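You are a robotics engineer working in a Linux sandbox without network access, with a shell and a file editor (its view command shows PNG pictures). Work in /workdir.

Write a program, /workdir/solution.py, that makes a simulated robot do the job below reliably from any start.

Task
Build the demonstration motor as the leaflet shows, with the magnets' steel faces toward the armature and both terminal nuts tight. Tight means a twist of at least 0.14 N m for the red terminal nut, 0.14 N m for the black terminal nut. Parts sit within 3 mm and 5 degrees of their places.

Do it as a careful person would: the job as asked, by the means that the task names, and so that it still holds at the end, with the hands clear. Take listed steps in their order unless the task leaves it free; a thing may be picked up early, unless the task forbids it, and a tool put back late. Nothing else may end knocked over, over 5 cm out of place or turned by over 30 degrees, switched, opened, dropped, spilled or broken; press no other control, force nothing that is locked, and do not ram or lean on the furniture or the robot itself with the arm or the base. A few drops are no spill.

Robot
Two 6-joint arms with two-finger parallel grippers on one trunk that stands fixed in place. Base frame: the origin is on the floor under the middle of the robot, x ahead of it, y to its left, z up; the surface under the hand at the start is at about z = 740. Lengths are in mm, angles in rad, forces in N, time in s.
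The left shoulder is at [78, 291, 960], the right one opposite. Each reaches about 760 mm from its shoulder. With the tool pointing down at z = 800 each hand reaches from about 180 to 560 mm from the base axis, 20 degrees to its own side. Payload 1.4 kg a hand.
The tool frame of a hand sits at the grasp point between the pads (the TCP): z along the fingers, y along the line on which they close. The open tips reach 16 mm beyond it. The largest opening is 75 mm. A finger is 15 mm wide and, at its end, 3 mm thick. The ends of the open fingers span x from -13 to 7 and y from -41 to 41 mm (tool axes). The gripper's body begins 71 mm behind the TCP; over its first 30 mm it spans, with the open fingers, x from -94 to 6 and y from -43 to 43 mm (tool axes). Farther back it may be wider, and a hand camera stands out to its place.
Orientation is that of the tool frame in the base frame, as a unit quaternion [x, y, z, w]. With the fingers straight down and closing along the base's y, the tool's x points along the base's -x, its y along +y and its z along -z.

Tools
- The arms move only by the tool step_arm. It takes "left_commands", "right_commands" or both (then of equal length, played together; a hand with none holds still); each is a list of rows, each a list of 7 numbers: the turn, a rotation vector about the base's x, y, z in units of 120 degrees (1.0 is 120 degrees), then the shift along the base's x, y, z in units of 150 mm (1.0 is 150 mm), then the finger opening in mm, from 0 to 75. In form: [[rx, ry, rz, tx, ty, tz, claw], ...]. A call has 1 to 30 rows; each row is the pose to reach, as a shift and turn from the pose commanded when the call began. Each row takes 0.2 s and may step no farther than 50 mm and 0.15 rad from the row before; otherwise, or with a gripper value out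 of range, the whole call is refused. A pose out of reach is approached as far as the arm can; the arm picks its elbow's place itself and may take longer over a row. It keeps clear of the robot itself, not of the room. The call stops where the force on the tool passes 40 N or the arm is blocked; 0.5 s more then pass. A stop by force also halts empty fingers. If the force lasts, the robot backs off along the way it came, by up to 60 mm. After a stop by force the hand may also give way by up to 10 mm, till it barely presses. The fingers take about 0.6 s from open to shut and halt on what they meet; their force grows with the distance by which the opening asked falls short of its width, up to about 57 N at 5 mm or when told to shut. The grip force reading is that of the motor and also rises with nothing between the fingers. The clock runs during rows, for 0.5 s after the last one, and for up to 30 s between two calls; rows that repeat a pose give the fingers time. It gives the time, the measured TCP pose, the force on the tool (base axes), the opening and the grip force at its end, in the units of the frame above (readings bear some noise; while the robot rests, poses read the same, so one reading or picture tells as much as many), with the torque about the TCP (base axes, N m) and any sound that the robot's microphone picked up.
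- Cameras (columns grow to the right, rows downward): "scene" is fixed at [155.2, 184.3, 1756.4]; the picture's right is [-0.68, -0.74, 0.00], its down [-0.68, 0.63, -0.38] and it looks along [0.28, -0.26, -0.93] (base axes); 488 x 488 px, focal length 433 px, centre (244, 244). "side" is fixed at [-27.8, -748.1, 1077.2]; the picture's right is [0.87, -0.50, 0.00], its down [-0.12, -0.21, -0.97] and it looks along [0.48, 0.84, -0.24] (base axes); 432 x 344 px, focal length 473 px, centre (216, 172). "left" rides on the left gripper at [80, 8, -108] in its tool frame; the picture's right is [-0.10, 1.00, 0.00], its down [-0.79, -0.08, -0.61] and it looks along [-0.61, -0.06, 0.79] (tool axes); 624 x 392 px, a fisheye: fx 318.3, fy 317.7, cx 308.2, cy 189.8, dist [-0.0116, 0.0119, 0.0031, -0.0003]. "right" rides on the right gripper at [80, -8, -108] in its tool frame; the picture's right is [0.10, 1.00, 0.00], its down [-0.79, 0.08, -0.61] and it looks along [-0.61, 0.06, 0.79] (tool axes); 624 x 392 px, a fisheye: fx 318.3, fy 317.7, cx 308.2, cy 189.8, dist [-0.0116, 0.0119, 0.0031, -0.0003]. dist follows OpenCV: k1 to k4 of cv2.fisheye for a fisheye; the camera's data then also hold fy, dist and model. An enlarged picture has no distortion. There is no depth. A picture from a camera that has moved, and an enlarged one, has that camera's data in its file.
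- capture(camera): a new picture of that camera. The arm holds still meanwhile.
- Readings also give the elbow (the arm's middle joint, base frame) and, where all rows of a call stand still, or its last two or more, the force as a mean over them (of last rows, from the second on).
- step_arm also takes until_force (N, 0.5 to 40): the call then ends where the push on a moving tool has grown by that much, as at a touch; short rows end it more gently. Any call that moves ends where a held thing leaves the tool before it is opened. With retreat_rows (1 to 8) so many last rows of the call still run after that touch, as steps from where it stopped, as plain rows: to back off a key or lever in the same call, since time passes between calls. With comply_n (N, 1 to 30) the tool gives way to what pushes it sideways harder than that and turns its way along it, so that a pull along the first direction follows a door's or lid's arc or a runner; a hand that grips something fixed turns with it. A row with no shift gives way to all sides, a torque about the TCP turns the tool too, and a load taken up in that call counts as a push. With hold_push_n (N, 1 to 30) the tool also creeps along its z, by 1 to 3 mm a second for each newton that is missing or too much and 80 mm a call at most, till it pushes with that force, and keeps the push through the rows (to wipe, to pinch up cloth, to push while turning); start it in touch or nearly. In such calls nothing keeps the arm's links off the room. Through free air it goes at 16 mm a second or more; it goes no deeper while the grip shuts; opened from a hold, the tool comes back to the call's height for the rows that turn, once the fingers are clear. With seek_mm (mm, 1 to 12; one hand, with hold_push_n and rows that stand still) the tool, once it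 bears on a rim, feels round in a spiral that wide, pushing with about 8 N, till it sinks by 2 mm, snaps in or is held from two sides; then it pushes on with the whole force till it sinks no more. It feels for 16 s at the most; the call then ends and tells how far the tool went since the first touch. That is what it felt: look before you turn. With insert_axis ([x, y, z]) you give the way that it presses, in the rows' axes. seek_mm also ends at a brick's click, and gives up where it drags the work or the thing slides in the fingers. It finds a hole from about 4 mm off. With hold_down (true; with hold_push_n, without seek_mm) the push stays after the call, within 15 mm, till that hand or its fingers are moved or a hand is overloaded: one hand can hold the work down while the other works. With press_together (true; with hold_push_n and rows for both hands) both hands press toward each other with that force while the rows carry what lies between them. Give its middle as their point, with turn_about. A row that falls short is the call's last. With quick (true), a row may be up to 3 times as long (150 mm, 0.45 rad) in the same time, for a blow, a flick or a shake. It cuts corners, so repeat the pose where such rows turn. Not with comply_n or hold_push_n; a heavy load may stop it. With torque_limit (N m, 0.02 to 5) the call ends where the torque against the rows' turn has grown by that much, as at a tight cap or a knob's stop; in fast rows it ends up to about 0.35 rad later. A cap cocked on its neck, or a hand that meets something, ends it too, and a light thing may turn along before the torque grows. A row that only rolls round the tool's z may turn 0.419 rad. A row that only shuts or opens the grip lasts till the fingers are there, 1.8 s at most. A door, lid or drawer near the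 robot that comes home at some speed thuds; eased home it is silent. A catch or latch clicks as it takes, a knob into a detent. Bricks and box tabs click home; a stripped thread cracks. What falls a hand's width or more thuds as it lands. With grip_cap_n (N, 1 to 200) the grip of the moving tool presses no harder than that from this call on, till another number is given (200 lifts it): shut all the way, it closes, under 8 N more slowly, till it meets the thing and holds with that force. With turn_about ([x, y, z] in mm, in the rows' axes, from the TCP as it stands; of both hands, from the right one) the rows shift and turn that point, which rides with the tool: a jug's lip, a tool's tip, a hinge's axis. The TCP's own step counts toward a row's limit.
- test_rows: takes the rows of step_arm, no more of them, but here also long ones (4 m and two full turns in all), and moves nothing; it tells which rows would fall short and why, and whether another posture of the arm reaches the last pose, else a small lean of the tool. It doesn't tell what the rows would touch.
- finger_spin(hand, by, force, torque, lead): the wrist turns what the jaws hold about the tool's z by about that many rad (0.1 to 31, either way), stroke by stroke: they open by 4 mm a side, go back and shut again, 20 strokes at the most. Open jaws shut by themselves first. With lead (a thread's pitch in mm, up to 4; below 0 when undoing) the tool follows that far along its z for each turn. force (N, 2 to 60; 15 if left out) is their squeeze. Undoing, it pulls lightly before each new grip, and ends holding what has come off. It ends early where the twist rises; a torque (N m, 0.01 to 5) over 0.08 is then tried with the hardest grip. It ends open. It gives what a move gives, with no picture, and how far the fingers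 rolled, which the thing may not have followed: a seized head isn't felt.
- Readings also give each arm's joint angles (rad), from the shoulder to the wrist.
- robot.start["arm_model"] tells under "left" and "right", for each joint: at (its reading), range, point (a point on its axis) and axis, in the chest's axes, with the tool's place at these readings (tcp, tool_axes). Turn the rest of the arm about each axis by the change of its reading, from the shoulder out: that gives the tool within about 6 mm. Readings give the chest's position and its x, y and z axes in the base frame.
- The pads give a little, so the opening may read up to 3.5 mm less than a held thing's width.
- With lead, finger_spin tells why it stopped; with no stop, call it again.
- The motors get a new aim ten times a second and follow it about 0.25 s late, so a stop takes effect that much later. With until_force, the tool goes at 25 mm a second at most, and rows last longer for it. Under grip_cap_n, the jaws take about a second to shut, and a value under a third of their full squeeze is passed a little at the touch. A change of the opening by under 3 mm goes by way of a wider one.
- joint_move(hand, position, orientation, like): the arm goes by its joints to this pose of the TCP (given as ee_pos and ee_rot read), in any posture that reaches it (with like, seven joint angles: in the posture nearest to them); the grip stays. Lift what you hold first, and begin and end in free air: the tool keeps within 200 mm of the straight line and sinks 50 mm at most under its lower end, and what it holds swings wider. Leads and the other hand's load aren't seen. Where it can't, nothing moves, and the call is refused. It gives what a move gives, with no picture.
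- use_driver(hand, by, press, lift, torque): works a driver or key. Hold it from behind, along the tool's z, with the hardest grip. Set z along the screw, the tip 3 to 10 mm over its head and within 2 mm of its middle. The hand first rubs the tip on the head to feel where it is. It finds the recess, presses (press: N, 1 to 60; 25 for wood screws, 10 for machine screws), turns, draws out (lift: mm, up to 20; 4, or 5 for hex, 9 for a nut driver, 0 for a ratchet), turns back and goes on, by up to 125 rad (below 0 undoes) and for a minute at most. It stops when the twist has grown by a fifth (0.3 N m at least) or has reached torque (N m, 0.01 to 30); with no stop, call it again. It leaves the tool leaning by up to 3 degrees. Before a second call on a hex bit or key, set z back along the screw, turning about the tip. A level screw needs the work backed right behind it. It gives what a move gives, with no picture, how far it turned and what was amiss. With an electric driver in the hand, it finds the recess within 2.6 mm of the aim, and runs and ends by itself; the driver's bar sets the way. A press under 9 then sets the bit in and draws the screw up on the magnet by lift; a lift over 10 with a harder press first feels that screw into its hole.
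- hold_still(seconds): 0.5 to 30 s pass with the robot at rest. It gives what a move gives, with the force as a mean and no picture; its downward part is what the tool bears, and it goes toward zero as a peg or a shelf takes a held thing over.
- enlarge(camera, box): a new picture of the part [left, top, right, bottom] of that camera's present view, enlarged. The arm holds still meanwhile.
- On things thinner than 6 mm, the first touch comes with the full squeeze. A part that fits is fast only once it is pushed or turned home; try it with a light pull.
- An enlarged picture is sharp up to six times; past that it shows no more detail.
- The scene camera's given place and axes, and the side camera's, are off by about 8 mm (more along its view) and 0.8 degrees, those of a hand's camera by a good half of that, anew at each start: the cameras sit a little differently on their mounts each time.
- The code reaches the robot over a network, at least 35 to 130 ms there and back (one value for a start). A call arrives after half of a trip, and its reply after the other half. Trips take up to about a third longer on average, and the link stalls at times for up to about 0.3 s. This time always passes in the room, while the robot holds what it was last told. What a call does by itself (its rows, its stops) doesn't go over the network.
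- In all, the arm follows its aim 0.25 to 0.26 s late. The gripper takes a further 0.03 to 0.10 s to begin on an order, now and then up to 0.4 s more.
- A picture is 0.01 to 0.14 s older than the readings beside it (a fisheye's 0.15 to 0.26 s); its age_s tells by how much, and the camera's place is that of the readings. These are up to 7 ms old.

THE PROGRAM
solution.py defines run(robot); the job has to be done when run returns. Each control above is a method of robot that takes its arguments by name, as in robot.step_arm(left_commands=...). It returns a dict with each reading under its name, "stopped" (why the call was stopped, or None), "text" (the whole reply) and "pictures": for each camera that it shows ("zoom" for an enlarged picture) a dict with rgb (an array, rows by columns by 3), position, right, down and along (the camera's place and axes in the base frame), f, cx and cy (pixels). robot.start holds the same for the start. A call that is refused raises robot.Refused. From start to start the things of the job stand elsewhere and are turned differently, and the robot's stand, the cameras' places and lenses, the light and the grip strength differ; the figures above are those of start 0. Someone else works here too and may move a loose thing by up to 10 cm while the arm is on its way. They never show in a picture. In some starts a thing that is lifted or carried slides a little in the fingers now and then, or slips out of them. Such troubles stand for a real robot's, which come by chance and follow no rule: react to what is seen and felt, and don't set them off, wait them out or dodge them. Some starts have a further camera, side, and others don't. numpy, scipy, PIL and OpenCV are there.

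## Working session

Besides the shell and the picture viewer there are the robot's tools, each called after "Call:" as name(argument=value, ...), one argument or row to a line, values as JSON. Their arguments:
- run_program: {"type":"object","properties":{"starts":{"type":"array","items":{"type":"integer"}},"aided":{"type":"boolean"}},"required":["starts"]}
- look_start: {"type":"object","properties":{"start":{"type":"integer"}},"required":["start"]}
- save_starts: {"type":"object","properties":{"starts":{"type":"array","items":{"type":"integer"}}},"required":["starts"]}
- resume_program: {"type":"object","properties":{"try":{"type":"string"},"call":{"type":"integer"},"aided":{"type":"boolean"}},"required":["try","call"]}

Start 0 reads:
time: 0.0
left_ee_pos: [299.3, 146.3, 963.0]
left_ee_rot: [0.0, 1.0, -0.003, -0.004]
left_force: [-0.6, 0.1, 0.0]
left_moment: [-0.02, 0.02, 0.02]
left_opening: 74.9
left_grasp_force: 0.1
left_joint angles: [0.494, 0.195, 0.0, 1.677, 1.271, 1.564, 0.494]
left_elbow: [120.5, 265.4, 1219.2]
right_ee_pos: [315.6, -109.4, 988.0]
right_ee_rot: [-0.001, 1.0, 0.004, 0.001]
right_force: [0.5, 0.1, -0.4]
right_moment: [0.0, -0.03, -0.01]
right_opening: 74.8
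right_grasp_force: 0.1
right_joint angles: [0.565, 0.316, 0.0, 1.426, 1.395, 1.567, 0.564]
right_elbow: [148.3, -244.4, 1210.7]
chest position: [0.0, -0.1, 959.9]
chest axes: [[1.0, 0.0, 0.0], [0.0, 1.0, 0.0], [0.0, 0.0, 1.0]]
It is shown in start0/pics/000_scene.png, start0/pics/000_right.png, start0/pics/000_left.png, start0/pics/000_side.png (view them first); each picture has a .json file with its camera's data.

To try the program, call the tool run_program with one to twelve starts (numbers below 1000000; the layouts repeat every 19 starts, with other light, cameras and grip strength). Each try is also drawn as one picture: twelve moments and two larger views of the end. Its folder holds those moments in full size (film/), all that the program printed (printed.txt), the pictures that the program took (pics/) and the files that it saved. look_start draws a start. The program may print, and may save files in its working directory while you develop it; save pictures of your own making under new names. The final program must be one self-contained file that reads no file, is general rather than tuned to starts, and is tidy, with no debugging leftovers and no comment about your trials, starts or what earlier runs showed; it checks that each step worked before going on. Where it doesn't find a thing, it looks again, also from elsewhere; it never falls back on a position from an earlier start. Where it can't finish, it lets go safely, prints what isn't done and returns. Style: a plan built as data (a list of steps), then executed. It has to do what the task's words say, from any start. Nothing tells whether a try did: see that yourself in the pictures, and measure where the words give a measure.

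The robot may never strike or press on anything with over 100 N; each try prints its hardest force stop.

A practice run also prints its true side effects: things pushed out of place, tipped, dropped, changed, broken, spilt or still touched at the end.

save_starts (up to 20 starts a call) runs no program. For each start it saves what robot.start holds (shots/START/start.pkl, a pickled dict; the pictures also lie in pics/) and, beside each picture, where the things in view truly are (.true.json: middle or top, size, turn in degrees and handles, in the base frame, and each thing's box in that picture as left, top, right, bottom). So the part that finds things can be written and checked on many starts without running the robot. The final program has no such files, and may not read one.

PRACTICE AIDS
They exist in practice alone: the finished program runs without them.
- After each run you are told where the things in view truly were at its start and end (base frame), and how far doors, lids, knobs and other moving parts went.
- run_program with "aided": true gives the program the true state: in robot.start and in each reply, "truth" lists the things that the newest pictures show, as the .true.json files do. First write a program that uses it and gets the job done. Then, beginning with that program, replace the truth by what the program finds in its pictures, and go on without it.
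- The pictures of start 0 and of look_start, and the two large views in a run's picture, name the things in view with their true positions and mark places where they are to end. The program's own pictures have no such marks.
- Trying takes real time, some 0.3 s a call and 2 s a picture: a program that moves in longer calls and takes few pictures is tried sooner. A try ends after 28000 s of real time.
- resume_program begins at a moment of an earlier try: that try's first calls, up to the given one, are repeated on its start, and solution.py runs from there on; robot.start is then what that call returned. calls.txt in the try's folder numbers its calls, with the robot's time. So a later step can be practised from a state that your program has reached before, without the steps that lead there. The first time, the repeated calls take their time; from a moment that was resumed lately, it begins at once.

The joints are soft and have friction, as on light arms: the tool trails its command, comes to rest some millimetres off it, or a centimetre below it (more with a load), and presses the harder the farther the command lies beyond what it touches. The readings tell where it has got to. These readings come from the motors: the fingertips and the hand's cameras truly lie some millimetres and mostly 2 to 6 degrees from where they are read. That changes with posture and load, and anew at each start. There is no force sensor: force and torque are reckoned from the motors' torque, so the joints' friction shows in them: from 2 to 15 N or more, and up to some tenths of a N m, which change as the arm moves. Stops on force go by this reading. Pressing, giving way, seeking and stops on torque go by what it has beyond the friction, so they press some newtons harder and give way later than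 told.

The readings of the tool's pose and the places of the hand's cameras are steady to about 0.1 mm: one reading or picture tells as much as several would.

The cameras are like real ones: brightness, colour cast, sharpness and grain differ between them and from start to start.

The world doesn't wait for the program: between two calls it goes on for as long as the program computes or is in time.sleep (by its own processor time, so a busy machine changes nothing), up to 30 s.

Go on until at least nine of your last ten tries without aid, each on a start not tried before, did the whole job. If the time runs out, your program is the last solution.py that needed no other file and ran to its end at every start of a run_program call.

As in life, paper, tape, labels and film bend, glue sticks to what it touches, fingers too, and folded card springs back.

```bash
cd /workdir; ls -laR . | head -100; cat start0/pics/*.json | head -200; nproc; free -g; python3 -c "import sys, cv2, numpy, scipy; print(sys.version, cv2.__version__, numpy.__version__, scipy.__version__)"
```

```text
.:
total 16
drwxr-xr-x  4 agent agent 4096 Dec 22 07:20 .
drwxr-xr-x 22 root  root  4096 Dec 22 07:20 ..
drwxr-xr-x  2 agent agent 4096 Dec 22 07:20 pics
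drwxr-xr-x  3 agent agent 4096 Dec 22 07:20 start0

./pics:
total 8
drwxr-xr-x 2 agent agent 4096 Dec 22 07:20 .
drwxr-xr-x 4 agent agent 4096 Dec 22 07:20 ..

./start0:
total 12
drwxr-xr-x 3 agent agent 4096 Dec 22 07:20 .
drwxr-xr-x 4 agent agent 4096 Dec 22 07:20 ..
drwxr-xr-x 2 agent agent 4096 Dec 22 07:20 pics

./start0/pics:
total 1096
drwxr-xr-x 2 agent agent   4096 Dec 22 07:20 .
drwxr-xr-x 3 agent agent   4096 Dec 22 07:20 ..
-rw-r--r-- 1 agent agent    275 Jan  1  1970 000_left.json
-rw-r--r-- 1 agent agent 273364 Jan  1  1970 000_left.png
-rw-r--r-- 1 agent agent    273 Jan  1  1970 000_right.json
-rw-r--r-- 1 agent agent 274241 Jan  1  1970 000_right.png
-rw-r--r-- 1 agent agent    197 Jan  1  1970 000_scene.json
-rw-r--r-- 1 agent agent 322057 Jan  1  1970 000_scene.png
-rw-r--r-- 1 agent agent    195 Jan  1  1970 000_side.json
-rw-r--r-- 1 agent agent 222075 Jan  1  1970 000_side.png
{"position": [220.7, 154.4, 1071.3], "right": [0.0973, 0.9952, -0.0054], "down": [0.7912, -0.0741, 0.6071], "along": [0.6038, -0.0634, -0.7946], "f": 318.3, "cx": 308.2, "cy": 189.8, "fy": 317.7, "dist": [-0.0116, 0.0119, 0.0031, -0.0003], "model": "fisheye", "age_s": 0.163}{"position": [235.3, -117.8, 1095.9], "right": [-0.0989, 0.9951, 0.006], "down": [0.7857, 0.0743, 0.6141], "along": [0.6106, 0.0655, -0.7892], "f": 318.3, "cx": 308.2, "cy": 189.8, "fy": 317.7, "dist": [-0.0116, 0.0119, 0.0031, -0.0003], "model": "fisheye", "age_s": 0.187}{"position": [155.2, 184.3, 1756.4], "right": [-0.6757, -0.7372, 0.0], "down": [-0.6824, 0.6255, -0.3782], "along": [0.2788, -0.2555, -0.9257], "f": 432.7, "cx": 244.0, "cy": 244.0, "age_s": 0.048}{"position": [-27.8, -748.1, 1077.2], "right": [0.8668, -0.4987, 0.0], "down": [-0.1192, -0.2072, -0.971], "along": [0.4843, 0.8416, -0.239], "f":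 472.6, "cx": 216.0, "cy": 172.0, "age_s": 0.042}2
               total        used        free      shared  buff/cache   available
Mem:               3           0           3           0           0           3
Swap:              0           0           0
3.13.15 (main, Aug  5 2026, 12:25:43) [GCC 15.3.0] 4.12.0 2.3.5 1.16.1
```

View /workdir/start0/pics/000_scene.png

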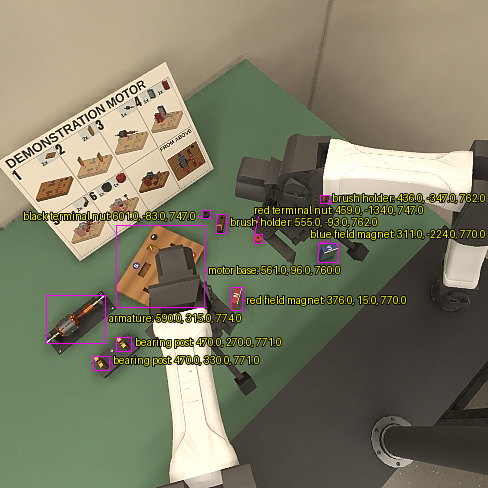

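View /workdir/start0/pics/000_right.png

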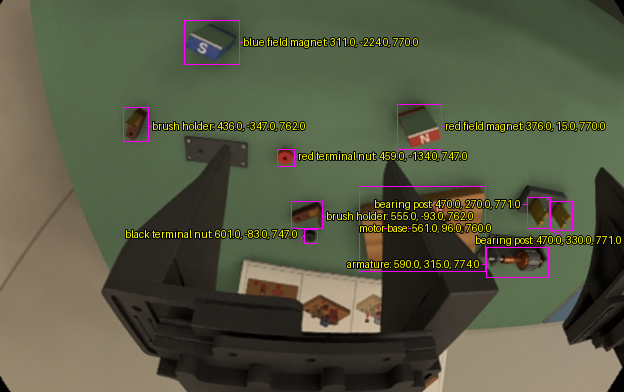

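View /workdir/start0/pics/000_left.png

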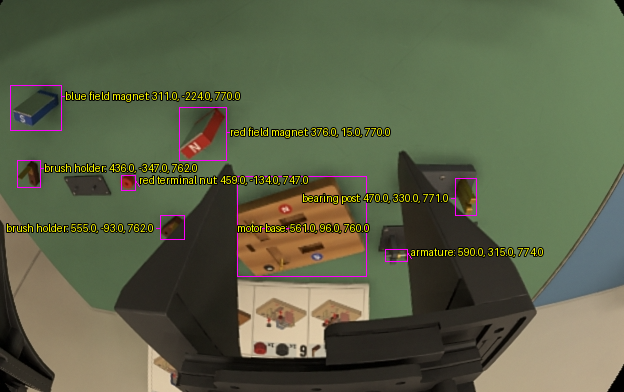

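View /workdir/start0/pics/000_side.png

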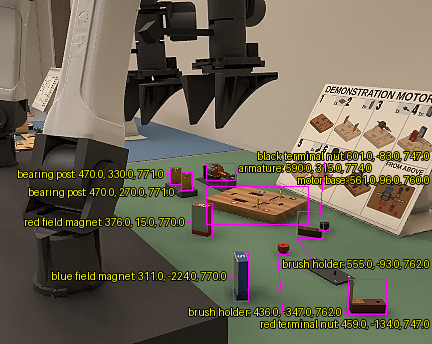

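Call:
save_starts(
  starts=[0,1,2,3,4,5,6,7,8,9,10,11,12,13,14,15,16,17,18],
)

```text
shots/0: start.pkl, pics/000_scene.true.json, pics/000_right.true.json, pics/000_left.true.json, pics/000_side.true.json
shots/1: start.pkl, pics/000_scene.true.json, pics/000_right.true.json, pics/000_left.true.json, pics/000_side.true.json
shots/2: start.pkl, pics/000_scene.true.json, pics/000_right.true.json, pics/000_left.true.json, pics/000_side.true.json
shots/3: start.pkl, pics/000_scene.true.json, pics/000_right.true.json, pics/000_left.true.json, pics/000_side.true.json
shots/4: start.pkl, pics/000_scene.true.json, pics/000_right.true.json, pics/000_left.true.json, pics/000_side.true.json
shots/5: start.pkl, pics/000_scene.true.json, pics/000_right.true.json, pics/000_left.true.json, pics/000_side.true.json
shots/6: start.pkl, pics/000_scene.true.json, pics/000_right.true.json, pics/000_left.true.json, pics/000_side.true.json
shots/7: start.pkl, pics/000_scene.true.json, pics/000_right.true.json, pics/000_left.true.json, pics/000_side.true.json
shots/8: start.pkl, pics/000_scene.true.json, pics/000_right.true.json, pics/000_left.true.json, pics/000_side.true.json
shots/9: start.pkl, pics/000_scene.true.json, pics/000_right.true.json, pics/000_left.true.json, pics/000_side.true.json
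shots/10: start.pkl, pics/000_scene.true.json, pics/000_right.true.json, pics/000_left.true.json, pics/000_side.true.json
shots/11: start.pkl, pics/000_scene.true.json, pics/000_right.true.json, pics/000_left.true.json, pics/000_side.true.json
shots/12: start.pkl, pics/000_scene.true.json, pics/000_right.true.json, pics/000_left.true.json, pics/000_side.true.json
shots/13: start.pkl, pics/000_scene.true.json, pics/000_right.true.json, pics/000_left.true.json, pics/000_side.true.json
shots/14: start.pkl, pics/000_scene.true.json, pics/000_right.true.json, pics/000_left.true.json, pics/000_side.true.json
shots/15: start.pkl, pics/000_scene.true.json, pics/000_right.true.json, pics/000_left.true.json, pics/000_side.true.json
shots/16: start.pkl, pics/000_scene.true.json, pics/000_right.true.json, pics/000_left.true.json, pics/000_side.true.json
shots/17: start.pkl, pics/000_scene.true.json, pics/000_right.true.json, pics/000_left.true.json, pics/000_side.true.json
shots/18: start.pkl, pics/000_scene.true.json, pics/000_right.true.json, pics/000_left.true.json, pics/000_side.true.json
```

```bash
cd /workdir; ls -R shots | head -40; cat shots/0/pics/*scene*.true.json; python3 -c "
import pickle
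d=pickle.load(open('shots/0/start.pkl','rb'))
for k,v in d.items():
    if k!='pictures': print(k, ':', v)
for k,v in d['pictures'].items():
    print(k, {a:(b if a!='rgb' else b.shape) for a,b in v.items()})
"
```

```text
shots:
0
1
10
11
12
13
14
15
16
17
18
2
3
4
5
6
7
8
9

shots/0:
pics
start.pkl

shots/0/pics:
000_left.json
000_left.png
000_left.true.json
000_right.json
000_right.png
000_right.true.json
000_scene.json
000_scene.png
000_scene.true.json
000_side.json
000_side.png
000_side.true.json

shots/1:
{"time_s": 0.0, "things": [{"name": "motor base", "centre": [561.0, 96.0, 760.0], "size": [190.0, 140.0, 41.0], "yaw": -69.0, "tilt": 0, "foot_top_z": [740.0, 781.0], "box": [116, 225, 204, 307]}, {"name": "armature", "centre": [590.0, 315.0, 774.0], "size": [156.0, 40.0, 40.0], "yaw": -90.0, "tilt": 11, "foot_top_z": [751.0, 797.0], "box": [46, 295, 105, 343]}, {"name": "bearing post", "centre": [470.0, 330.0, 771.0], "size": [8.0, 26.0, 54.0], "yaw": -90.0, "tilt": 0, "foot_top_z": [744.0, 798.0], "box": [93, 356, 109, 370]}, {"name": "red field magnet", "centre": [376.0, 15.0, 770.0], "size": [36.0, 16.0, 60.0], "yaw": 122.0, "tilt": 0, "foot_top_z": [740.0, 800.0], "box": [231, 287, 242, 310]}, {"name": "brush holder", "centre": [555.0, -93.0, 762.0], "size": [16.0, 46.0, 44.0], "yaw": 37.0, "tilt": 0, "foot_top_z": [740.0, 784.0], "box": [216, 214, 226, 233]}, {"name": "bearing post", "centre": [470.0, 270.0, 771.0], "size": [8.0, 26.0, 54.0], "yaw": -90.0, "tilt": 0, "foot_top_z": [744.0, 798.0], "box": [116, 337, 131, 351]}, {"name": "blue field magnet", "centre": [311.0, -224.0, 770.0], "size": [36.0, 16.0, 60.0], "yaw": 67.0, "tilt": 0, "foot_top_z": [740.0, 800.0], "box": [318, 243, 338, 262]}, {"name": "brush holder", "centre": [436.0, -347.0, 762.0],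 "size": [16.0, 46.0, 44.0], "yaw": 60.0, "tilt": 0, "foot_top_z": [740.0, 784.0], "box": [320, 195, 329, 203]}, {"name": "red terminal nut", "centre": [459.0, -134.0, 747.0], "size": [20.0, 20.0, 14.0], "yaw": 143.0, "tilt": 0, "foot_top_z": [740.0, 754.0], "box": [254, 234, 262, 243]}, {"name": "black terminal nut", "centre": [601.0, -83.0, 747.0], "size": [20.0, 20.0, 14.0], "yaw": -3.0, "tilt": 0, "foot_top_z": [740.0, 754.0], "box": [202, 210, 210, 218]}]}stopped : None
text : time: 0.0
left_ee_pos: [299.3, 146.3, 963.0]
left_ee_rot: [0.0, 1.0, -0.003, -0.004]
left_force: [-0.6, 0.1, 0.0]
left_moment: [-0.02, 0.02, 0.02]
left_opening: 74.9
left_grasp_force: 0.1
left_joint angles: [0.494, 0.195, 0.0, 1.677, 1.271, 1.564, 0.494]
left_elbow: [120.5, 265.4, 1219.2]
right_ee_pos: [315.6, -109.4, 988.0]
right_ee_rot: [-0.001, 1.0, 0.004, 0.001]
right_force: [0.5, 0.1, -0.4]
right_moment: [0.0, -0.03, -0.01]
right_opening: 74.8
right_grasp_force: 0.1
right_joint angles: [0.565, 0.316, 0.0, 1.426, 1.395, 1.567, 0.564]
right_elbow: [148.3, -244.4, 1210.7]
chest position: [0.0, -0.1, 959.9]
chest axes: [[1.0, 0.0, 0.0], [0.0, 1.0, 0.0], [0.0, 0.0, 1.0]]
time : 0.0
left_ee_pos : [299.3, 146.3, 963.0]
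left_ee_rot : [0.0, 1.0, -0.003, -0.004]
left_force : [-0.6, 0.1, 0.0]
left_moment : [-0.02, 0.02, 0.02]
left_opening : 74.9
left_grasp_force : 0.1
left_joint angles : [0.494, 0.195, 0.0, 1.677, 1.271, 1.564, 0.494]
left_elbow : [120.5, 265.4, 1219.2]
right_ee_pos : [315.6, -109.4, 988.0]
right_ee_rot : [-0.001, 1.0, 0.004, 0.001]
right_force : [0.5, 0.1, -0.4]
right_moment : [0.0, -0.03, -0.01]
right_opening : 74.8
right_grasp_force : 0.1
right_joint angles : [0.565, 0.316, 0.0, 1.426, 1.395, 1.567, 0.564]
right_elbow : [148.3, -244.4, 1210.7]
chest position : [0.0, -0.1, 959.9]
chest axes : [[1.0, 0.0, 0.0], [0.0, 1.0, 0.0], [0.0, 0.0, 1.0]]
arm_model : {'left': {'at': [0.49375, 0.19618, 0.0, 1.67779, 1.27077, 1.56364, 0.49358], 'range': [[-2.58309, 3.01942], [-1.53589, 2.05949], [0.0, 0.0], [0.03491, 3.05433], [-1.53589, 1.53589], [0.03491, 3.10669], [-2.05949, 2.05949]], 'point': [[60.0, 300.0, -40.9], [77.6, 290.5, 0.0], [77.6, 290.5, 0.0], [122.9, 266.1, 258.9], [344.6, 146.8, 243.0], [379.2, 128.2, 168.9], [344.2, 146.8, 133.7]], 'axis': [[0.0, 0.0, -1.0], [0.4739, 0.8806, 0.0], [0.0, 0.0, 0.0], [0.4739, 0.8806, 0.0], [0.4739, 0.8806, 0.0], [0.8806, -0.4739, -0.0033], [0.0063, 0.0047, 1.0]], 'slides': [False, False, False, False, False, False, False], 'tcp': [299.4, 146.2, 3.0], 'tool_axes': [[-1.0, 0.0001, 0.0063], [0.0001, 1.0, -0.0047], [-0.0063, -0.0047, -1.0]]}, 'right': {'at': [0.56479, 0.3166, 0.0, 1.42541, 1.39417, 1.56678, 0.56339], 'range': [[-2.58309, 3.01942], [-1.53589, 2.05949], [0.0, 0.0], [0.03491, 3.05433], [-1.53589, 1.53589], [0.03491, 3.10669], [-2.05949, 2.05949]], 'point': [[60.0, -300.0, -40.9], [76.9, -289.3, 0.0], [76.9, -289.3, 0.0], [146.3, -245.3, 250.9], [358.9, -110.6, 268.3], [392.6, -89.3, 194.5], [359.3, -110.2, 159.0]], 'axis': [[0.0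, 0.0, 1.0], [-0.5352, 0.8447, 0.0], [0.0, 0.0, 0.0], [-0.5352, 0.8447, 0.0], [-0.5352, 0.8447, 0.0], [-0.8447, -0.5352, -0.0054], [0.0024, 0.0063, -1.0]], 'slides': [False, False, False, False, False, False, False], 'tcp': [315.6, -109.4, 27.9], 'tool_axes': [[-1.0, -0.0014, -0.0024], [-0.0014, 1.0, 0.0063], [0.0024, 0.0063, -1.0]]}}
scene {'position': array([ 155.2,  184.3, 1756.4]), 'right': array([-0.6757, -0.7372,  0.    ]), 'down': array([-0.6824,  0.6255, -0.3782]), 'along': array([ 0.2788, -0.2555, -0.9257]), 'f': 432.7, 'cx': 244.0, 'cy': 244.0, 'age_s': 0.048, 'rgb': (488, 488, 3)}
right {'position': array([ 235.3, -117.8, 1095.9]), 'right': array([-0.0989,  0.9951,  0.006 ]), 'down': array([0.7857, 0.0743, 0.6141]), 'along': array([ 0.6106,  0.0655, -0.7892]), 'f': 318.3, 'cx': 308.2, 'cy': 189.8, 'fy': 317.7, 'dist': array([-0.0116,  0.0119,  0.0031, -0.0003]), 'model': 'fisheye', 'age_s': 0.187, 'rgb': (392, 624, 3)}
left {'position': array([ 220.7,  154.4, 1071.3]), 'right': array([ 0.0973,  0.9952, -0.0054]), 'down': array([ 0.7912, -0.0741,  0.6071]), 'along': array([ 0.6038, -0.0634, -0.7946]), 'f': 318.3, 'cx': 308.2, 'cy': 189.8, 'fy': 317.7, 'dist': array([-0.0116,  0.0119,  0.0031, -0.0003]), 'model': 'fisheye', 'age_s': 0.163, 'rgb': (392, 624, 3)}
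side {'position': array([ -27.8, -748.1, 1077.2]), 'right': array([ 0.8668, -0.4987,  0.    ]), 'down': array([-0.1192, -0.2072, -0.971 ]), 'along': array([ 0.4843,  0.8416, -0.239 ]), 'f': 472.6, 'cx': 216.0, 'cy': 172.0, 'age_s': 0.042, 'rgb': (344, 432, 3)}
```

```bash
cd /workdir; python3 -c "
import json,glob,pickle
for s in range(19):
    seen={}
    for f in sorted(glob.glob(f'shots/{s}/pics/*.true.json')):
        for t in json.load(open(f))['things']:
            seen[(t['name'],tuple(t['centre']))]=t
    d=pickle.load(open(f'shots/{s}/start.pkl','rb'))
    print('---',s,list(d['pictures']), d['left_ee_pos'],d['right_ee_pos'],d['chest position'], d['pictures']['scene']['position'], d['pictures']['scene']['f'],d['pictures']['scene']['rgb'].shape, d['pictures']['left']['f'])
    for k in sorted(seen):
        t=seen[k]; print('   ',t['name'],t['centre'],t['size'],t['yaw'],t['tilt'],t['foot_top_z'])
"
```

```text
--- 0 ['scene', 'right', 'left', 'side'] [299.3, 146.3, 963.0] [315.6, -109.4, 988.0] [0.0, -0.1, 959.9] [ 155.2  184.3 1756.4] 432.7 (488, 488, 3) 318.3
    armature [590.0, 315.0, 774.0] [156.0, 40.0, 40.0] -90.0 11 [751.0, 797.0]
    bearing post [470.0, 270.0, 771.0] [8.0, 26.0, 54.0] -90.0 0 [744.0, 798.0]
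    bearing post [470.0, 330.0, 771.0] [8.0, 26.0, 54.0] -90.0 0 [744.0, 798.0]
    black terminal nut [601.0, -83.0, 747.0] [20.0, 20.0, 14.0] -3.0 0 [740.0, 754.0]
    blue field magnet [311.0, -224.0, 770.0] [36.0, 16.0, 60.0] 67.0 0 [740.0, 800.0]
    brush holder [436.0, -347.0, 762.0] [16.0, 46.0, 44.0] 60.0 0 [740.0, 784.0]
    brush holder [555.0, -93.0, 762.0] [16.0, 46.0, 44.0] 37.0 0 [740.0, 784.0]
    motor base [561.0, 96.0, 760.0] [190.0, 140.0, 41.0] -69.0 0 [740.0, 781.0]
    red field magnet [376.0, 15.0, 770.0] [36.0, 16.0, 60.0] 122.0 0 [740.0, 800.0]
    red terminal nut [459.0, -134.0, 747.0] [20.0, 20.0, 14.0] 143.0 0 [740.0, 754.0]
--- 1 ['scene', 'right', 'left', 'side'] [279.3, 440.4, 961.8] [243.4, -483.7, 962.8] [0.0, 0.1, 959.9] [ 233.6 -262.1 1808.3] 550.7 (488, 488, 3) 318.3
    armature [590.0, 215.0, 774.0] [156.0, 40.0, 40.0] -90.0 11 [751.0, 797.0]
    bearing post [470.0, 170.0, 771.0] [8.0, 26.0, 54.0] -90.0 0 [744.0, 798.0]
    bearing post [470.0, 230.0, 771.0] [8.0, 26.0, 54.0] -90.0 0 [744.0, 798.0]
    black terminal nut [436.0, -224.0, 747.0] [20.0, 20.0, 14.0] 170.0 0 [740.0, 754.0]
    blue field magnet [466.0, 66.0, 770.0] [36.0, 16.0, 60.0] -101.0 0 [740.0, 800.0]
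    brush holder [520.0, -409.0, 762.0] [16.0, 46.0, 44.0] 153.0 0 [740.0, 784.0]
    brush holder [536.0, -310.0, 762.0] [16.0, 46.0, 44.0] -167.0 0 [740.0, 784.0]
    motor base [482.0, -54.0, 760.0] [190.0, 140.0, 41.0] -1.0 0 [740.0, 781.0]
    red field magnet [407.0, -412.0, 770.0] [36.0, 16.0, 60.0] -117.0 0 [740.0, 800.0]
    red terminal nut [514.0, -206.0, 747.0] [20.0, 20.0, 14.0] 83.0 0 [740.0, 754.0]
--- 2 ['scene', 'right', 'left', 'side'] [287.2, 426.2, 986.4] [323.4, -227.2, 1008.0] [-0.1, -0.1, 959.9] [ 158.9  264.9 2091.7] 670.4 (488, 488, 3) 318.3
    armature [590.0, 165.0, 774.0] [156.0, 40.0, 40.0] -90.0 11 [751.0, 797.0]
    bearing post [470.0, 120.0, 771.0] [8.0, 26.0, 54.0] -90.0 0 [744.0, 798.0]
    bearing post [470.0, 180.0, 771.0] [8.0, 26.0, 54.0] -90.0 0 [744.0, 798.0]
    black terminal nut [323.0, -144.0, 747.0] [20.0, 20.0, 14.0] 81.0 0 [740.0, 754.0]
    blue field magnet [567.0, -335.0, 770.0] [36.0, 16.0, 60.0] -84.0 0 [740.0, 800.0]
    brush holder [397.0, -344.0, 762.0] [16.0, 46.0, 44.0] 24.0 0 [740.0, 784.0]
    brush holder [414.0, 64.0, 762.0] [16.0, 46.0, 44.0] -166.0 0 [740.0, 784.0]
    motor base [514.0, -84.0, 760.0] [190.0, 140.0, 41.0] 89.0 0 [740.0, 781.0]
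    red field magnet [461.0, -235.0, 770.0] [36.0, 16.0, 60.0] 81.0 0 [740.0, 800.0]
    red terminal nut [517.0, -286.0, 747.0] [20.0, 20.0, 14.0] -179.0 0 [740.0, 754.0]
--- 3 ['scene', 'right', 'left', 'side'] [307.0, 370.9, 961.4] [315.1, -315.5, 1030.1] [-0.0, -0.1, 960.0] [ 493.  -375.  1787.6] 493.5 (488, 488, 3) 318.3
    armature [590.0, 115.0, 774.0] [156.0, 40.0, 40.0] -90.0 11 [751.0, 797.0]
    bearing post [470.0, 70.0, 771.0] [8.0, 26.0, 54.0] -90.0 0 [744.0, 798.0]
    bearing post [470.0, 130.0, 771.0] [8.0, 26.0, 54.0] -90.0 0 [744.0, 798.0]
    black terminal nut [648.0, -196.0, 747.0] [20.0, 20.0, 14.0] -146.0 0 [740.0, 754.0]
    blue field magnet [486.0, -301.0, 770.0] [36.0, 16.0, 60.0] -12.0 0 [740.0, 800.0]
    brush holder [553.0, -396.0, 762.0] [16.0, 46.0, 44.0] 72.0 0 [740.0, 784.0]
    brush holder [661.0, -370.0, 762.0] [16.0, 46.0, 44.0] -65.0 0 [740.0, 784.0]
    motor base [499.0, -150.0, 760.0] [190.0, 140.0, 41.0] 30.0 0 [740.0, 781.0]
    red field magnet [529.0, -512.0, 770.0] [36.0, 16.0, 60.0] -10.0 0 [740.0, 800.0]
    red terminal nut [480.0, -488.0, 750.0] [20.0, 20.0, 14.0] -4.0 90 [737.0, 762.0]
--- 4 ['scene', 'right', 'left', 'side'] [283.7, 433.2, 1018.5] [330.6, -215.1, 962.6] [-0.1, -0.1, 960.2] [ 490.7 -166.5 1825.9] 507.3 (488, 488, 3) 318.3
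    armature [590.0, 215.0, 774.0] [156.0, 40.0, 40.0] -90.0 11 [751.0, 797.0]
    bearing post [470.0, 170.0, 771.0] [8.0, 26.0, 54.0] -90.0 0 [744.0, 798.0]
    bearing post [470.0, 230.0, 771.0] [8.0, 26.0, 54.0] -90.0 0 [744.0, 798.0]
    black terminal nut [566.0, -109.0, 747.0] [20.0, 20.0, 14.0] 73.0 0 [740.0, 754.0]
    blue field magnet [636.0, 15.0, 770.0] [36.0, 16.0, 60.0] 16.0 0 [740.0, 800.0]
    brush holder [343.0, -332.0, 762.0] [16.0, 46.0, 44.0] -165.0 0 [740.0, 784.0]
    brush holder [566.0, -320.0, 762.0] [16.0, 46.0, 44.0] 128.0 0 [740.0, 784.0]
    motor base [480.0, 28.0, 760.0] [190.0, 140.0, 41.0] -12.0 0 [740.0, 781.0]
    red field magnet [497.0, -214.0, 770.0] [36.0, 16.0, 60.0] 41.0 0 [740.0, 800.0]
    red terminal nut [389.0, -421.0, 747.0] [20.0, 20.0, 14.0] -103.0 0 [740.0, 754.0]
--- 5 ['scene', 'right', 'left', 'side'] [321.2, 88.5, 963.4] [333.1, -212.2, 962.7] [-0.1, 0.1, 959.9] [ 629.3 -276.9 1693.9] 442.7 (488, 488, 3) 318.3
    armature [590.0, 215.0, 774.0] [156.0, 40.0, 40.0] -90.0 11 [751.0, 797.0]
    bearing post [470.0, 170.0, 771.0] [8.0, 26.0, 54.0] -90.0 0 [744.0, 798.0]
    bearing post [470.0, 230.0, 771.0] [8.0, 26.0, 54.0] -90.0 0 [744.0, 798.0]
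    black terminal nut [555.0, -171.0, 747.0] [20.0, 20.0, 14.0] 3.0 0 [740.0, 754.0]
    blue field magnet [567.0, -108.0, 770.0] [36.0, 16.0, 60.0] 146.0 0 [740.0, 800.0]
    brush holder [457.0, -177.0, 762.0] [16.0, 46.0, 44.0] 140.0 0 [740.0, 784.0]
    brush holder [639.0, 28.0, 762.0] [16.0, 46.0, 44.0] -117.0 0 [740.0, 784.0]
    motor base [373.0, -17.0, 760.0] [190.0, 140.0, 41.0] 10.0 0 [740.0, 781.0]
    red field magnet [446.0, -239.0, 770.0] [36.0, 16.0, 60.0] -62.0 0 [740.0, 800.0]
    red terminal nut [567.0, -323.0, 747.0] [20.0, 20.0, 14.0] 13.0 0 [740.0, 754.0]
--- 6 ['scene', 'right', 'left', 'side'] [304.6, 388.8, 960.0] [347.7, -363.6, 962.8] [0.1, 0.0, 959.9] [ 107.7  227.  2106.2] 670.4 (488, 488, 3) 318.3
    armature [590.0, 165.0, 774.0] [156.0, 40.0, 40.0] -90.0 11 [751.0, 797.0]
    bearing post [470.0, 120.0, 771.0] [8.0, 26.0, 54.0] -90.0 0 [744.0, 798.0]
    bearing post [470.0, 180.0, 771.0] [8.0, 26.0, 54.0] -90.0 0 [744.0, 798.0]
    black terminal nut [354.0, -371.0, 747.0] [20.0, 20.0, 14.0] 23.0 0 [740.0, 754.0]
    blue field magnet [481.0, -272.0, 770.0] [36.0, 16.0, 60.0] -139.0 0 [740.0, 800.0]
    brush holder [533.0, -479.0, 762.0] [16.0, 46.0, 44.0] -163.0 0 [740.0, 784.0]
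    brush holder [550.0, -235.0, 762.0] [16.0, 46.0, 44.0] 103.0 0 [740.0, 784.0]
    motor base [461.0, -85.0, 760.0] [190.0, 140.0, 41.0] 13.0 0 [740.0, 781.0]
    red field magnet [617.0, -196.0, 770.0] [36.0, 16.0, 60.0] 179.0 0 [740.0, 800.0]
    red terminal nut [630.0, -340.0, 747.0] [20.0, 20.0, 14.0] -49.0 0 [740.0, 754.0]
--- 7 ['scene', 'right', 'left', 'side'] [287.8, 422.4, 960.9] [280.9, -571.6, 962.7] [0.1, 0.1, 959.8] [  91.8   -8.9 1823.5] 455.6 (488, 488, 3) 318.3
    armature [640.0, 165.0, 774.0] [156.0, 40.0, 40.0] -90.0 11 [751.0, 797.0]
    bearing post [520.0, 120.0, 771.0] [8.0, 26.0, 54.0] -90.0 0 [744.0, 798.0]
    bearing post [520.0, 180.0, 771.0] [8.0, 26.0, 54.0] -90.0 0 [744.0, 798.0]
    black terminal nut [474.0, -136.0, 747.0] [20.0, 20.0, 14.0] -135.0 0 [740.0, 754.0]
    blue field magnet [396.0, -314.0, 770.0] [36.0, 16.0, 60.0] -153.0 0 [740.0, 800.0]
    brush holder [559.0, -122.0, 762.0] [16.0, 46.0, 44.0] 11.0 0 [740.0, 784.0]
    brush holder [618.0, -187.0, 762.0] [16.0, 46.0, 44.0] -8.0 0 [740.0, 784.0]
    motor base [398.0, -11.0, 760.0] [190.0, 140.0, 41.0] 4.0 0 [740.0, 781.0]
    red field magnet [508.0, -272.0, 770.0] [36.0, 16.0, 60.0] -46.0 0 [740.0, 800.0]
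    red terminal nut [551.0, -209.0, 747.0] [20.0, 20.0, 14.0] 174.0 0 [740.0, 754.0]
--- 8 ['scene', 'right', 'left', 'side'] [266.3, 461.2, 961.6] [258.5, -467.1, 993.6] [-0.1, -0.0, 959.9] [ 246.8  102.8 1839.3] 578.0 (488, 488, 3) 318.3
    armature [590.0, 215.0, 774.0] [156.0, 40.0, 40.0] -90.0 11 [751.0, 797.0]
    bearing post [470.0, 170.0, 771.0] [8.0, 26.0, 54.0] -90.0 0 [744.0, 798.0]
    bearing post [470.0, 230.0, 771.0] [8.0, 26.0, 54.0] -90.0 0 [744.0, 798.0]
    black terminal nut [551.0, -299.0, 747.0] [20.0, 20.0, 14.0] 113.0 0 [740.0, 754.0]
    blue field magnet [565.0, 4.0, 770.0] [36.0, 16.0, 60.0] -55.0 0 [740.0, 800.0]
    brush holder [349.0, -437.0, 762.0] [16.0, 46.0, 44.0] -164.0 0 [740.0, 784.0]
    brush holder [541.0, 64.0, 762.0] [16.0, 46.0, 44.0] 129.0 0 [740.0, 784.0]
    motor base [413.0, -43.0, 760.0] [190.0, 140.0, 41.0] 81.0 0 [740.0, 781.0]
    red field magnet [585.0, -105.0, 770.0] [36.0, 16.0, 60.0] -57.0 0 [740.0, 800.0]
    red terminal nut [706.0, -267.0, 747.0] [20.0, 20.0, 14.0] -139.0 0 [740.0, 754.0]
--- 9 ['scene', 'right', 'left', 'side'] [299.1, 395.4, 960.7] [288.0, -269.6, 962.9] [0.0, 0.1, 960.1] [ 271.7 -242.3 1818.1] 494.9 (488, 488, 3) 318.3
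    armature [640.0, 115.0, 774.0] [156.0, 40.0, 40.0] -90.0 11 [751.0, 797.0]
    bearing post [520.0, 70.0, 771.0] [8.0, 26.0, 54.0] -90.0 0 [744.0, 798.0]
    bearing post [520.0, 130.0, 771.0] [8.0, 26.0, 54.0] -90.0 0 [744.0, 798.0]
    black terminal nut [620.0, -236.0, 747.0] [20.0, 20.0, 14.0] -119.0 0 [740.0, 754.0]
    blue field magnet [674.0, -393.0, 770.0] [36.0, 16.0, 60.0] -142.0 0 [740.0, 800.0]
    brush holder [413.0, -370.0, 762.0] [16.0, 46.0, 44.0] 9.0 0 [740.0, 784.0]
    brush holder [673.0, -308.0, 762.0] [16.0, 46.0, 44.0] 42.0 0 [740.0, 784.0]
    motor base [394.0, -55.0, 760.0] [190.0, 140.0, 41.0] -162.0 0 [740.0, 781.0]
    red field magnet [396.0, -195.0, 770.0] [36.0, 16.0, 60.0] 51.0 0 [740.0, 800.0]
    red terminal nut [546.0, -343.0, 747.0] [20.0, 20.0, 14.0] -92.0 0 [740.0, 754.0]
--- 10 ['scene', 'right', 'left', 'side'] [273.7, 452.3, 961.2] [351.3, -179.4, 962.2] [0.0, -0.1, 959.9] [  77.7  -74.7 2145.8] 528.5 (488, 488, 3) 318.3
    armature [590.0, 315.0, 774.0] [156.0, 40.0, 40.0] -90.0 11 [751.0, 797.0]
    bearing post [470.0, 270.0, 771.0] [8.0, 26.0, 54.0] -90.0 0 [744.0, 798.0]
    bearing post [470.0, 330.0, 771.0] [8.0, 26.0, 54.0] -90.0 0 [744.0, 798.0]
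    black terminal nut [446.0, -39.0, 747.0] [20.0, 20.0, 14.0] -29.0 0 [740.0, 754.0]
    blue field magnet [393.0, -109.0, 770.0] [36.0, 16.0, 60.0] 12.0 0 [740.0, 800.0]
    brush holder [557.0, -377.0, 762.0] [16.0, 46.0, 44.0] -143.0 0 [740.0, 784.0]
    brush holder [557.0, -57.0, 762.0] [16.0, 46.0, 44.0] -56.0 0 [740.0, 784.0]
    motor base [357.0, 109.0, 760.0] [190.0, 140.0, 41.0] 10.0 0 [740.0, 781.0]
    red field magnet [526.0, 111.0, 770.0] [36.0, 16.0, 60.0] 2.0 0 [740.0, 800.0]
    red terminal nut [592.0, -252.0, 747.0] [20.0, 20.0, 14.0] -50.0 0 [740.0, 754.0]
--- 11 ['scene', 'right', 'left', 'side'] [254.4, 478.3, 961.5] [320.7, -96.9, 962.8] [-0.0, 0.0, 960.0] [  89.6  307.7 2133.3] 665.4 (488, 488, 3) 318.3
    armature [590.0, 315.0, 774.0] [156.0, 40.0, 40.0] -90.0 11 [751.0, 797.0]
    bearing post [470.0, 270.0, 771.0] [8.0, 26.0, 54.0] -90.0 0 [744.0, 798.0]
    bearing post [470.0, 330.0, 771.0] [8.0, 26.0, 54.0] -90.0 0 [744.0, 798.0]
    black terminal nut [538.0, -254.0, 747.0] [20.0, 20.0, 14.0] 38.0 0 [740.0, 754.0]
    blue field magnet [738.0, -256.0, 770.0] [36.0, 16.0, 60.0] 132.0 0 [740.0, 800.0]
    brush holder [521.0, 183.0, 762.0] [16.0, 46.0, 44.0] -3.0 0 [740.0, 784.0]
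    brush holder [578.0, -16.0, 762.0] [16.0, 46.0, 44.0] 65.0 0 [740.0, 784.0]
    motor base [429.0, 23.0, 760.0] [190.0, 140.0, 41.0] -62.0 0 [740.0, 781.0]
    red field magnet [392.0, -145.0, 770.0] [36.0, 16.0, 60.0] 82.0 0 [740.0, 800.0]
    red terminal nut [309.0, -155.0, 747.0] [20.0, 20.0, 14.0] -126.0 0 [740.0, 754.0]
--- 12 ['scene', 'right', 'left', 'side'] [297.7, 402.8, 960.5] [328.4, -266.2, 963.0] [-0.1, 0.1, 959.9] [ 504.8  -36.1 2193.9] 670.4 (488, 488, 3) 318.3
    armature [590.0, 115.0, 774.0] [156.0, 40.0, 40.0] -90.0 11 [751.0, 797.0]
    bearing post [470.0, 70.0, 771.0] [8.0, 26.0, 54.0] -90.0 0 [744.0, 798.0]
    bearing post [470.0, 130.0, 771.0] [8.0, 26.0, 54.0] -90.0 0 [744.0, 798.0]
    black terminal nut [610.0, -242.0, 747.0] [20.0, 20.0, 14.0] 121.0 0 [740.0, 754.0]
    blue field magnet [614.0, -398.0, 770.0] [36.0, 16.0, 60.0] 16.0 0 [740.0, 800.0]
    brush holder [293.0, -432.0, 762.0] [16.0, 46.0, 44.0] -145.0 0 [740.0, 784.0]
    brush holder [573.0, -176.0, 762.0] [16.0, 46.0, 44.0] -144.0 0 [740.0, 784.0]
    motor base [375.0, -62.0, 760.0] [190.0, 140.0, 41.0] -24.0 0 [740.0, 781.0]
    red field magnet [331.0, -513.0, 770.0] [36.0, 16.0, 60.0] 46.0 0 [740.0, 800.0]
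    red terminal nut [362.0, -228.0, 747.0] [20.0, 20.0, 14.0] -178.0 0 [740.0, 754.0]
--- 13 ['scene', 'right', 'left', 'side'] [274.0, 448.5, 988.2] [340.5, -199.8, 962.8] [-0.1, 0.0, 960.0] [ 311.5   67.8 1856.5] 643.7 (488, 488, 3) 318.3
    armature [640.0, 265.0, 774.0] [156.0, 40.0, 40.0] -90.0 11 [751.0, 797.0]
    bearing post [520.0, 220.0, 771.0] [8.0, 26.0, 54.0] -90.0 0 [744.0, 798.0]
    bearing post [520.0, 280.0, 771.0] [8.0, 26.0, 54.0] -90.0 0 [744.0, 798.0]
    black terminal nut [625.0, 23.0, 747.0] [20.0, 20.0, 14.0] -79.0 0 [740.0, 754.0]
    blue field magnet [391.0, -302.0, 770.0] [36.0, 16.0, 60.0] -32.0 0 [740.0, 800.0]
    brush holder [530.0, -164.0, 762.0] [16.0, 46.0, 44.0] 35.0 0 [740.0, 784.0]
    brush holder [702.0, -331.0, 762.0] [16.0, 46.0, 44.0] -80.0 0 [740.0, 784.0]
    motor base [502.0, 43.0, 760.0] [190.0, 140.0, 41.0] -107.0 0 [740.0, 781.0]
    red field magnet [687.0, -149.0, 770.0] [36.0, 16.0, 60.0] 33.0 0 [740.0, 800.0]
    red terminal nut [469.0, -132.0, 747.0] [20.0, 20.0, 14.0] -162.0 0 [740.0, 754.0]
--- 14 ['scene', 'right', 'left', 'side'] [258.0, 90.6, 1011.9] [256.9, -472.6, 986.0] [-0.1, 0.0, 960.1] [ 222.3 -111.5 1815.4] 636.2 (488, 488, 3) 318.3
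    armature [590.0, 315.0, 774.0] [156.0, 40.0, 40.0] -90.0 11 [751.0, 797.0]
    bearing post [470.0, 270.0, 771.0] [8.0, 26.0, 54.0] -90.0 0 [744.0, 798.0]
    bearing post [470.0, 330.0, 771.0] [8.0, 26.0, 54.0] -90.0 0 [744.0, 798.0]
    black terminal nut [549.0, -218.0, 747.0] [20.0, 20.0, 14.0] -179.0 0 [740.0, 754.0]
    blue field magnet [542.0, -139.0, 770.0] [36.0, 16.0, 60.0] -149.0 0 [740.0, 800.0]
    brush holder [303.0, -100.0, 762.0] [16.0, 46.0, 44.0] 180.0 0 [740.0, 784.0]
    brush holder [628.0, -97.0, 762.0] [16.0, 46.0, 44.0] 41.0 0 [740.0, 784.0]
    motor base [461.0, 32.0, 760.0] [190.0, 140.0, 41.0] 67.0 0 [740.0, 781.0]
    red field magnet [597.0, 9.0, 770.0] [36.0, 16.0, 60.0] 109.0 0 [740.0, 800.0]
    red terminal nut [565.0, -283.0, 747.0] [20.0, 20.0, 14.0] 113.0 0 [740.0, 754.0]
--- 15 ['scene', 'right', 'left', 'side'] [254.5, 475.4, 1021.9] [270.5, -451.4, 999.9] [0.0, 0.1, 960.1] [ 219.3   95.3 1836.1] 411.2 (488, 488, 3) 318.3
    armature [590.0, 315.0, 774.0] [156.0, 40.0, 40.0] -90.0 11 [751.0, 797.0]
    bearing post [470.0, 270.0, 771.0] [8.0, 26.0, 54.0] -90.0 0 [744.0, 798.0]
    bearing post [470.0, 330.0, 771.0] [8.0, 26.0, 54.0] -90.0 0 [744.0, 798.0]
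    black terminal nut [539.0, -361.0, 747.0] [20.0, 20.0, 14.0] 50.0 0 [740.0, 754.0]
    blue field magnet [360.0, 53.0, 770.0] [36.0, 16.0, 60.0] 83.0 0 [740.0, 800.0]
    brush holder [495.0, 108.0, 762.0] [16.0, 46.0, 44.0] 77.0 0 [740.0, 784.0]
    brush holder [564.0, 147.0, 762.0] [16.0, 46.0, 44.0] -140.0 0 [740.0, 784.0]
    motor base [542.0, -58.0, 760.0] [190.0, 140.0, 41.0] -132.0 0 [740.0, 781.0]
    red field magnet [667.0, -318.0, 770.0] [36.0, 16.0, 60.0] -112.0 0 [740.0, 800.0]
    red terminal nut [539.0, -249.0, 747.0] [20.0, 20.0, 14.0] 168.0 0 [740.0, 754.0]
--- 16 ['scene', 'right', 'left', 'side'] [320.1, 94.6, 963.2] [321.0, -230.7, 1009.3] [0.1, 0.0, 960.0] [ 603.4 -255.9 1711.1] 520.7 (488, 488, 3) 318.3
    armature [590.0, 215.0, 774.0] [156.0, 40.0, 40.0] -90.0 11 [751.0, 797.0]
    bearing post [470.0, 170.0, 771.0] [8.0, 26.0, 54.0] -90.0 0 [744.0, 798.0]
    bearing post [470.0, 230.0, 771.0] [8.0, 26.0, 54.0] -90.0 0 [744.0, 798.0]
    black terminal nut [313.0, -45.0, 747.0] [20.0, 20.0, 14.0] -85.0 0 [740.0, 754.0]
    blue field magnet [397.0, -288.0, 770.0] [36.0, 16.0, 60.0] -105.0 0 [740.0, 800.0]
    brush holder [605.0, -315.0, 762.0] [16.0, 46.0, 44.0] 57.0 0 [740.0, 784.0]
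    brush holder [618.0, -189.0, 762.0] [16.0, 46.0, 44.0] 123.0 0 [740.0, 784.0]
    motor base [499.0, -24.0, 760.0] [190.0, 140.0, 41.0] -98.0 0 [740.0, 781.0]
    red field magnet [468.0, -246.0, 770.0] [36.0, 16.0, 60.0] -27.0 0 [740.0, 800.0]
    red terminal nut [405.0, -231.0, 747.0] [20.0, 20.0, 14.0] 42.0 0 [740.0, 754.0]
--- 17 ['scene', 'right', 'left', 'side'] [274.5, 446.6, 960.8] [246.6, -482.5, 962.2] [0.0, 0.1, 960.1] [ 272.3  154.1 1834.5] 572.1 (488, 488, 3) 318.3
    armature [590.0, 215.0, 774.0] [156.0, 40.0, 40.0] -90.0 11 [751.0, 797.0]
    bearing post [470.0, 170.0, 771.0] [8.0, 26.0, 54.0] -90.0 0 [744.0, 798.0]
    bearing post [470.0, 230.0, 771.0] [8.0, 26.0, 54.0] -90.0 0 [744.0, 798.0]
    black terminal nut [616.0, -186.0, 747.0] [20.0, 20.0, 14.0] 108.0 0 [740.0, 754.0]
    blue field magnet [543.0, 37.0, 770.0] [36.0, 16.0, 60.0] -68.0 0 [740.0, 800.0]
    brush holder [399.0, -384.0, 762.0] [16.0, 46.0, 44.0] 114.0 0 [740.0, 784.0]
    brush holder [535.0, -191.0, 762.0] [16.0, 46.0, 44.0] -19.0 0 [740.0, 784.0]
    motor base [397.0, -19.0, 760.0] [190.0, 140.0, 41.0] 26.0 0 [740.0, 781.0]
    red field magnet [405.0, -311.0, 770.0] [36.0, 16.0, 60.0] 69.0 0 [740.0, 800.0]
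    red terminal nut [652.0, -306.0, 747.0] [20.0, 20.0, 14.0] -127.0 0 [740.0, 754.0]
--- 18 ['scene', 'right', 'left', 'side'] [309.5, 128.5, 986.1] [306.8, -130.2, 962.9] [0.1, 0.1, 960.0] [ 564.2 -100.9 1749.3] 446.0 (488, 488, 3) 318.3
    armature [590.0, 315.0, 774.0] [156.0, 40.0, 40.0] -90.0 11 [751.0, 797.0]
    bearing post [470.0, 270.0, 771.0] [8.0, 26.0, 54.0] -90.0 0 [744.0, 798.0]
    bearing post [470.0, 330.0, 771.0] [8.0, 26.0, 54.0] -90.0 0 [744.0, 798.0]
    black terminal nut [410.0, -203.0, 747.0] [20.0, 20.0, 14.0] 19.0 0 [740.0, 754.0]
    blue field magnet [548.0, -79.0, 770.0] [36.0, 16.0, 60.0] 70.0 0 [740.0, 800.0]
    brush holder [442.0, -85.0, 762.0] [16.0, 46.0, 44.0] 81.0 0 [740.0, 784.0]
    brush holder [607.0, -292.0, 762.0] [16.0, 46.0, 44.0] 83.0 0 [740.0, 784.0]
    motor base [542.0, 89.0, 760.0] [190.0, 140.0, 41.0] 73.0 0 [740.0, 781.0]
    red field magnet [543.0, -283.0, 770.0] [36.0, 16.0, 60.0] 109.0 0 [740.0, 800.0]
    red terminal nut [389.0, 140.0, 747.0] [20.0, 20.0, 14.0] 144.0 0 [740.0, 754.0]
```

```bash
cd /workdir; python3 -c "
from PIL import Image
ims=[Image.open(f'shots/{s}/pics/000_scene.png') for s in range(19)]
W=Image.new('RGB',(488*4,488*3))
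for i in range(12): W.paste(ims[i],((i%4)*488,(i//4)*488))
W.save('pics/m1.png')
W=Image.new('RGB',(488*4,488*2))
for i in range(7): W.paste(ims[12+i],((i%4)*488,(i//4)*488))
W.save('pics/m2.png')
"
```

```text
(no output)
```

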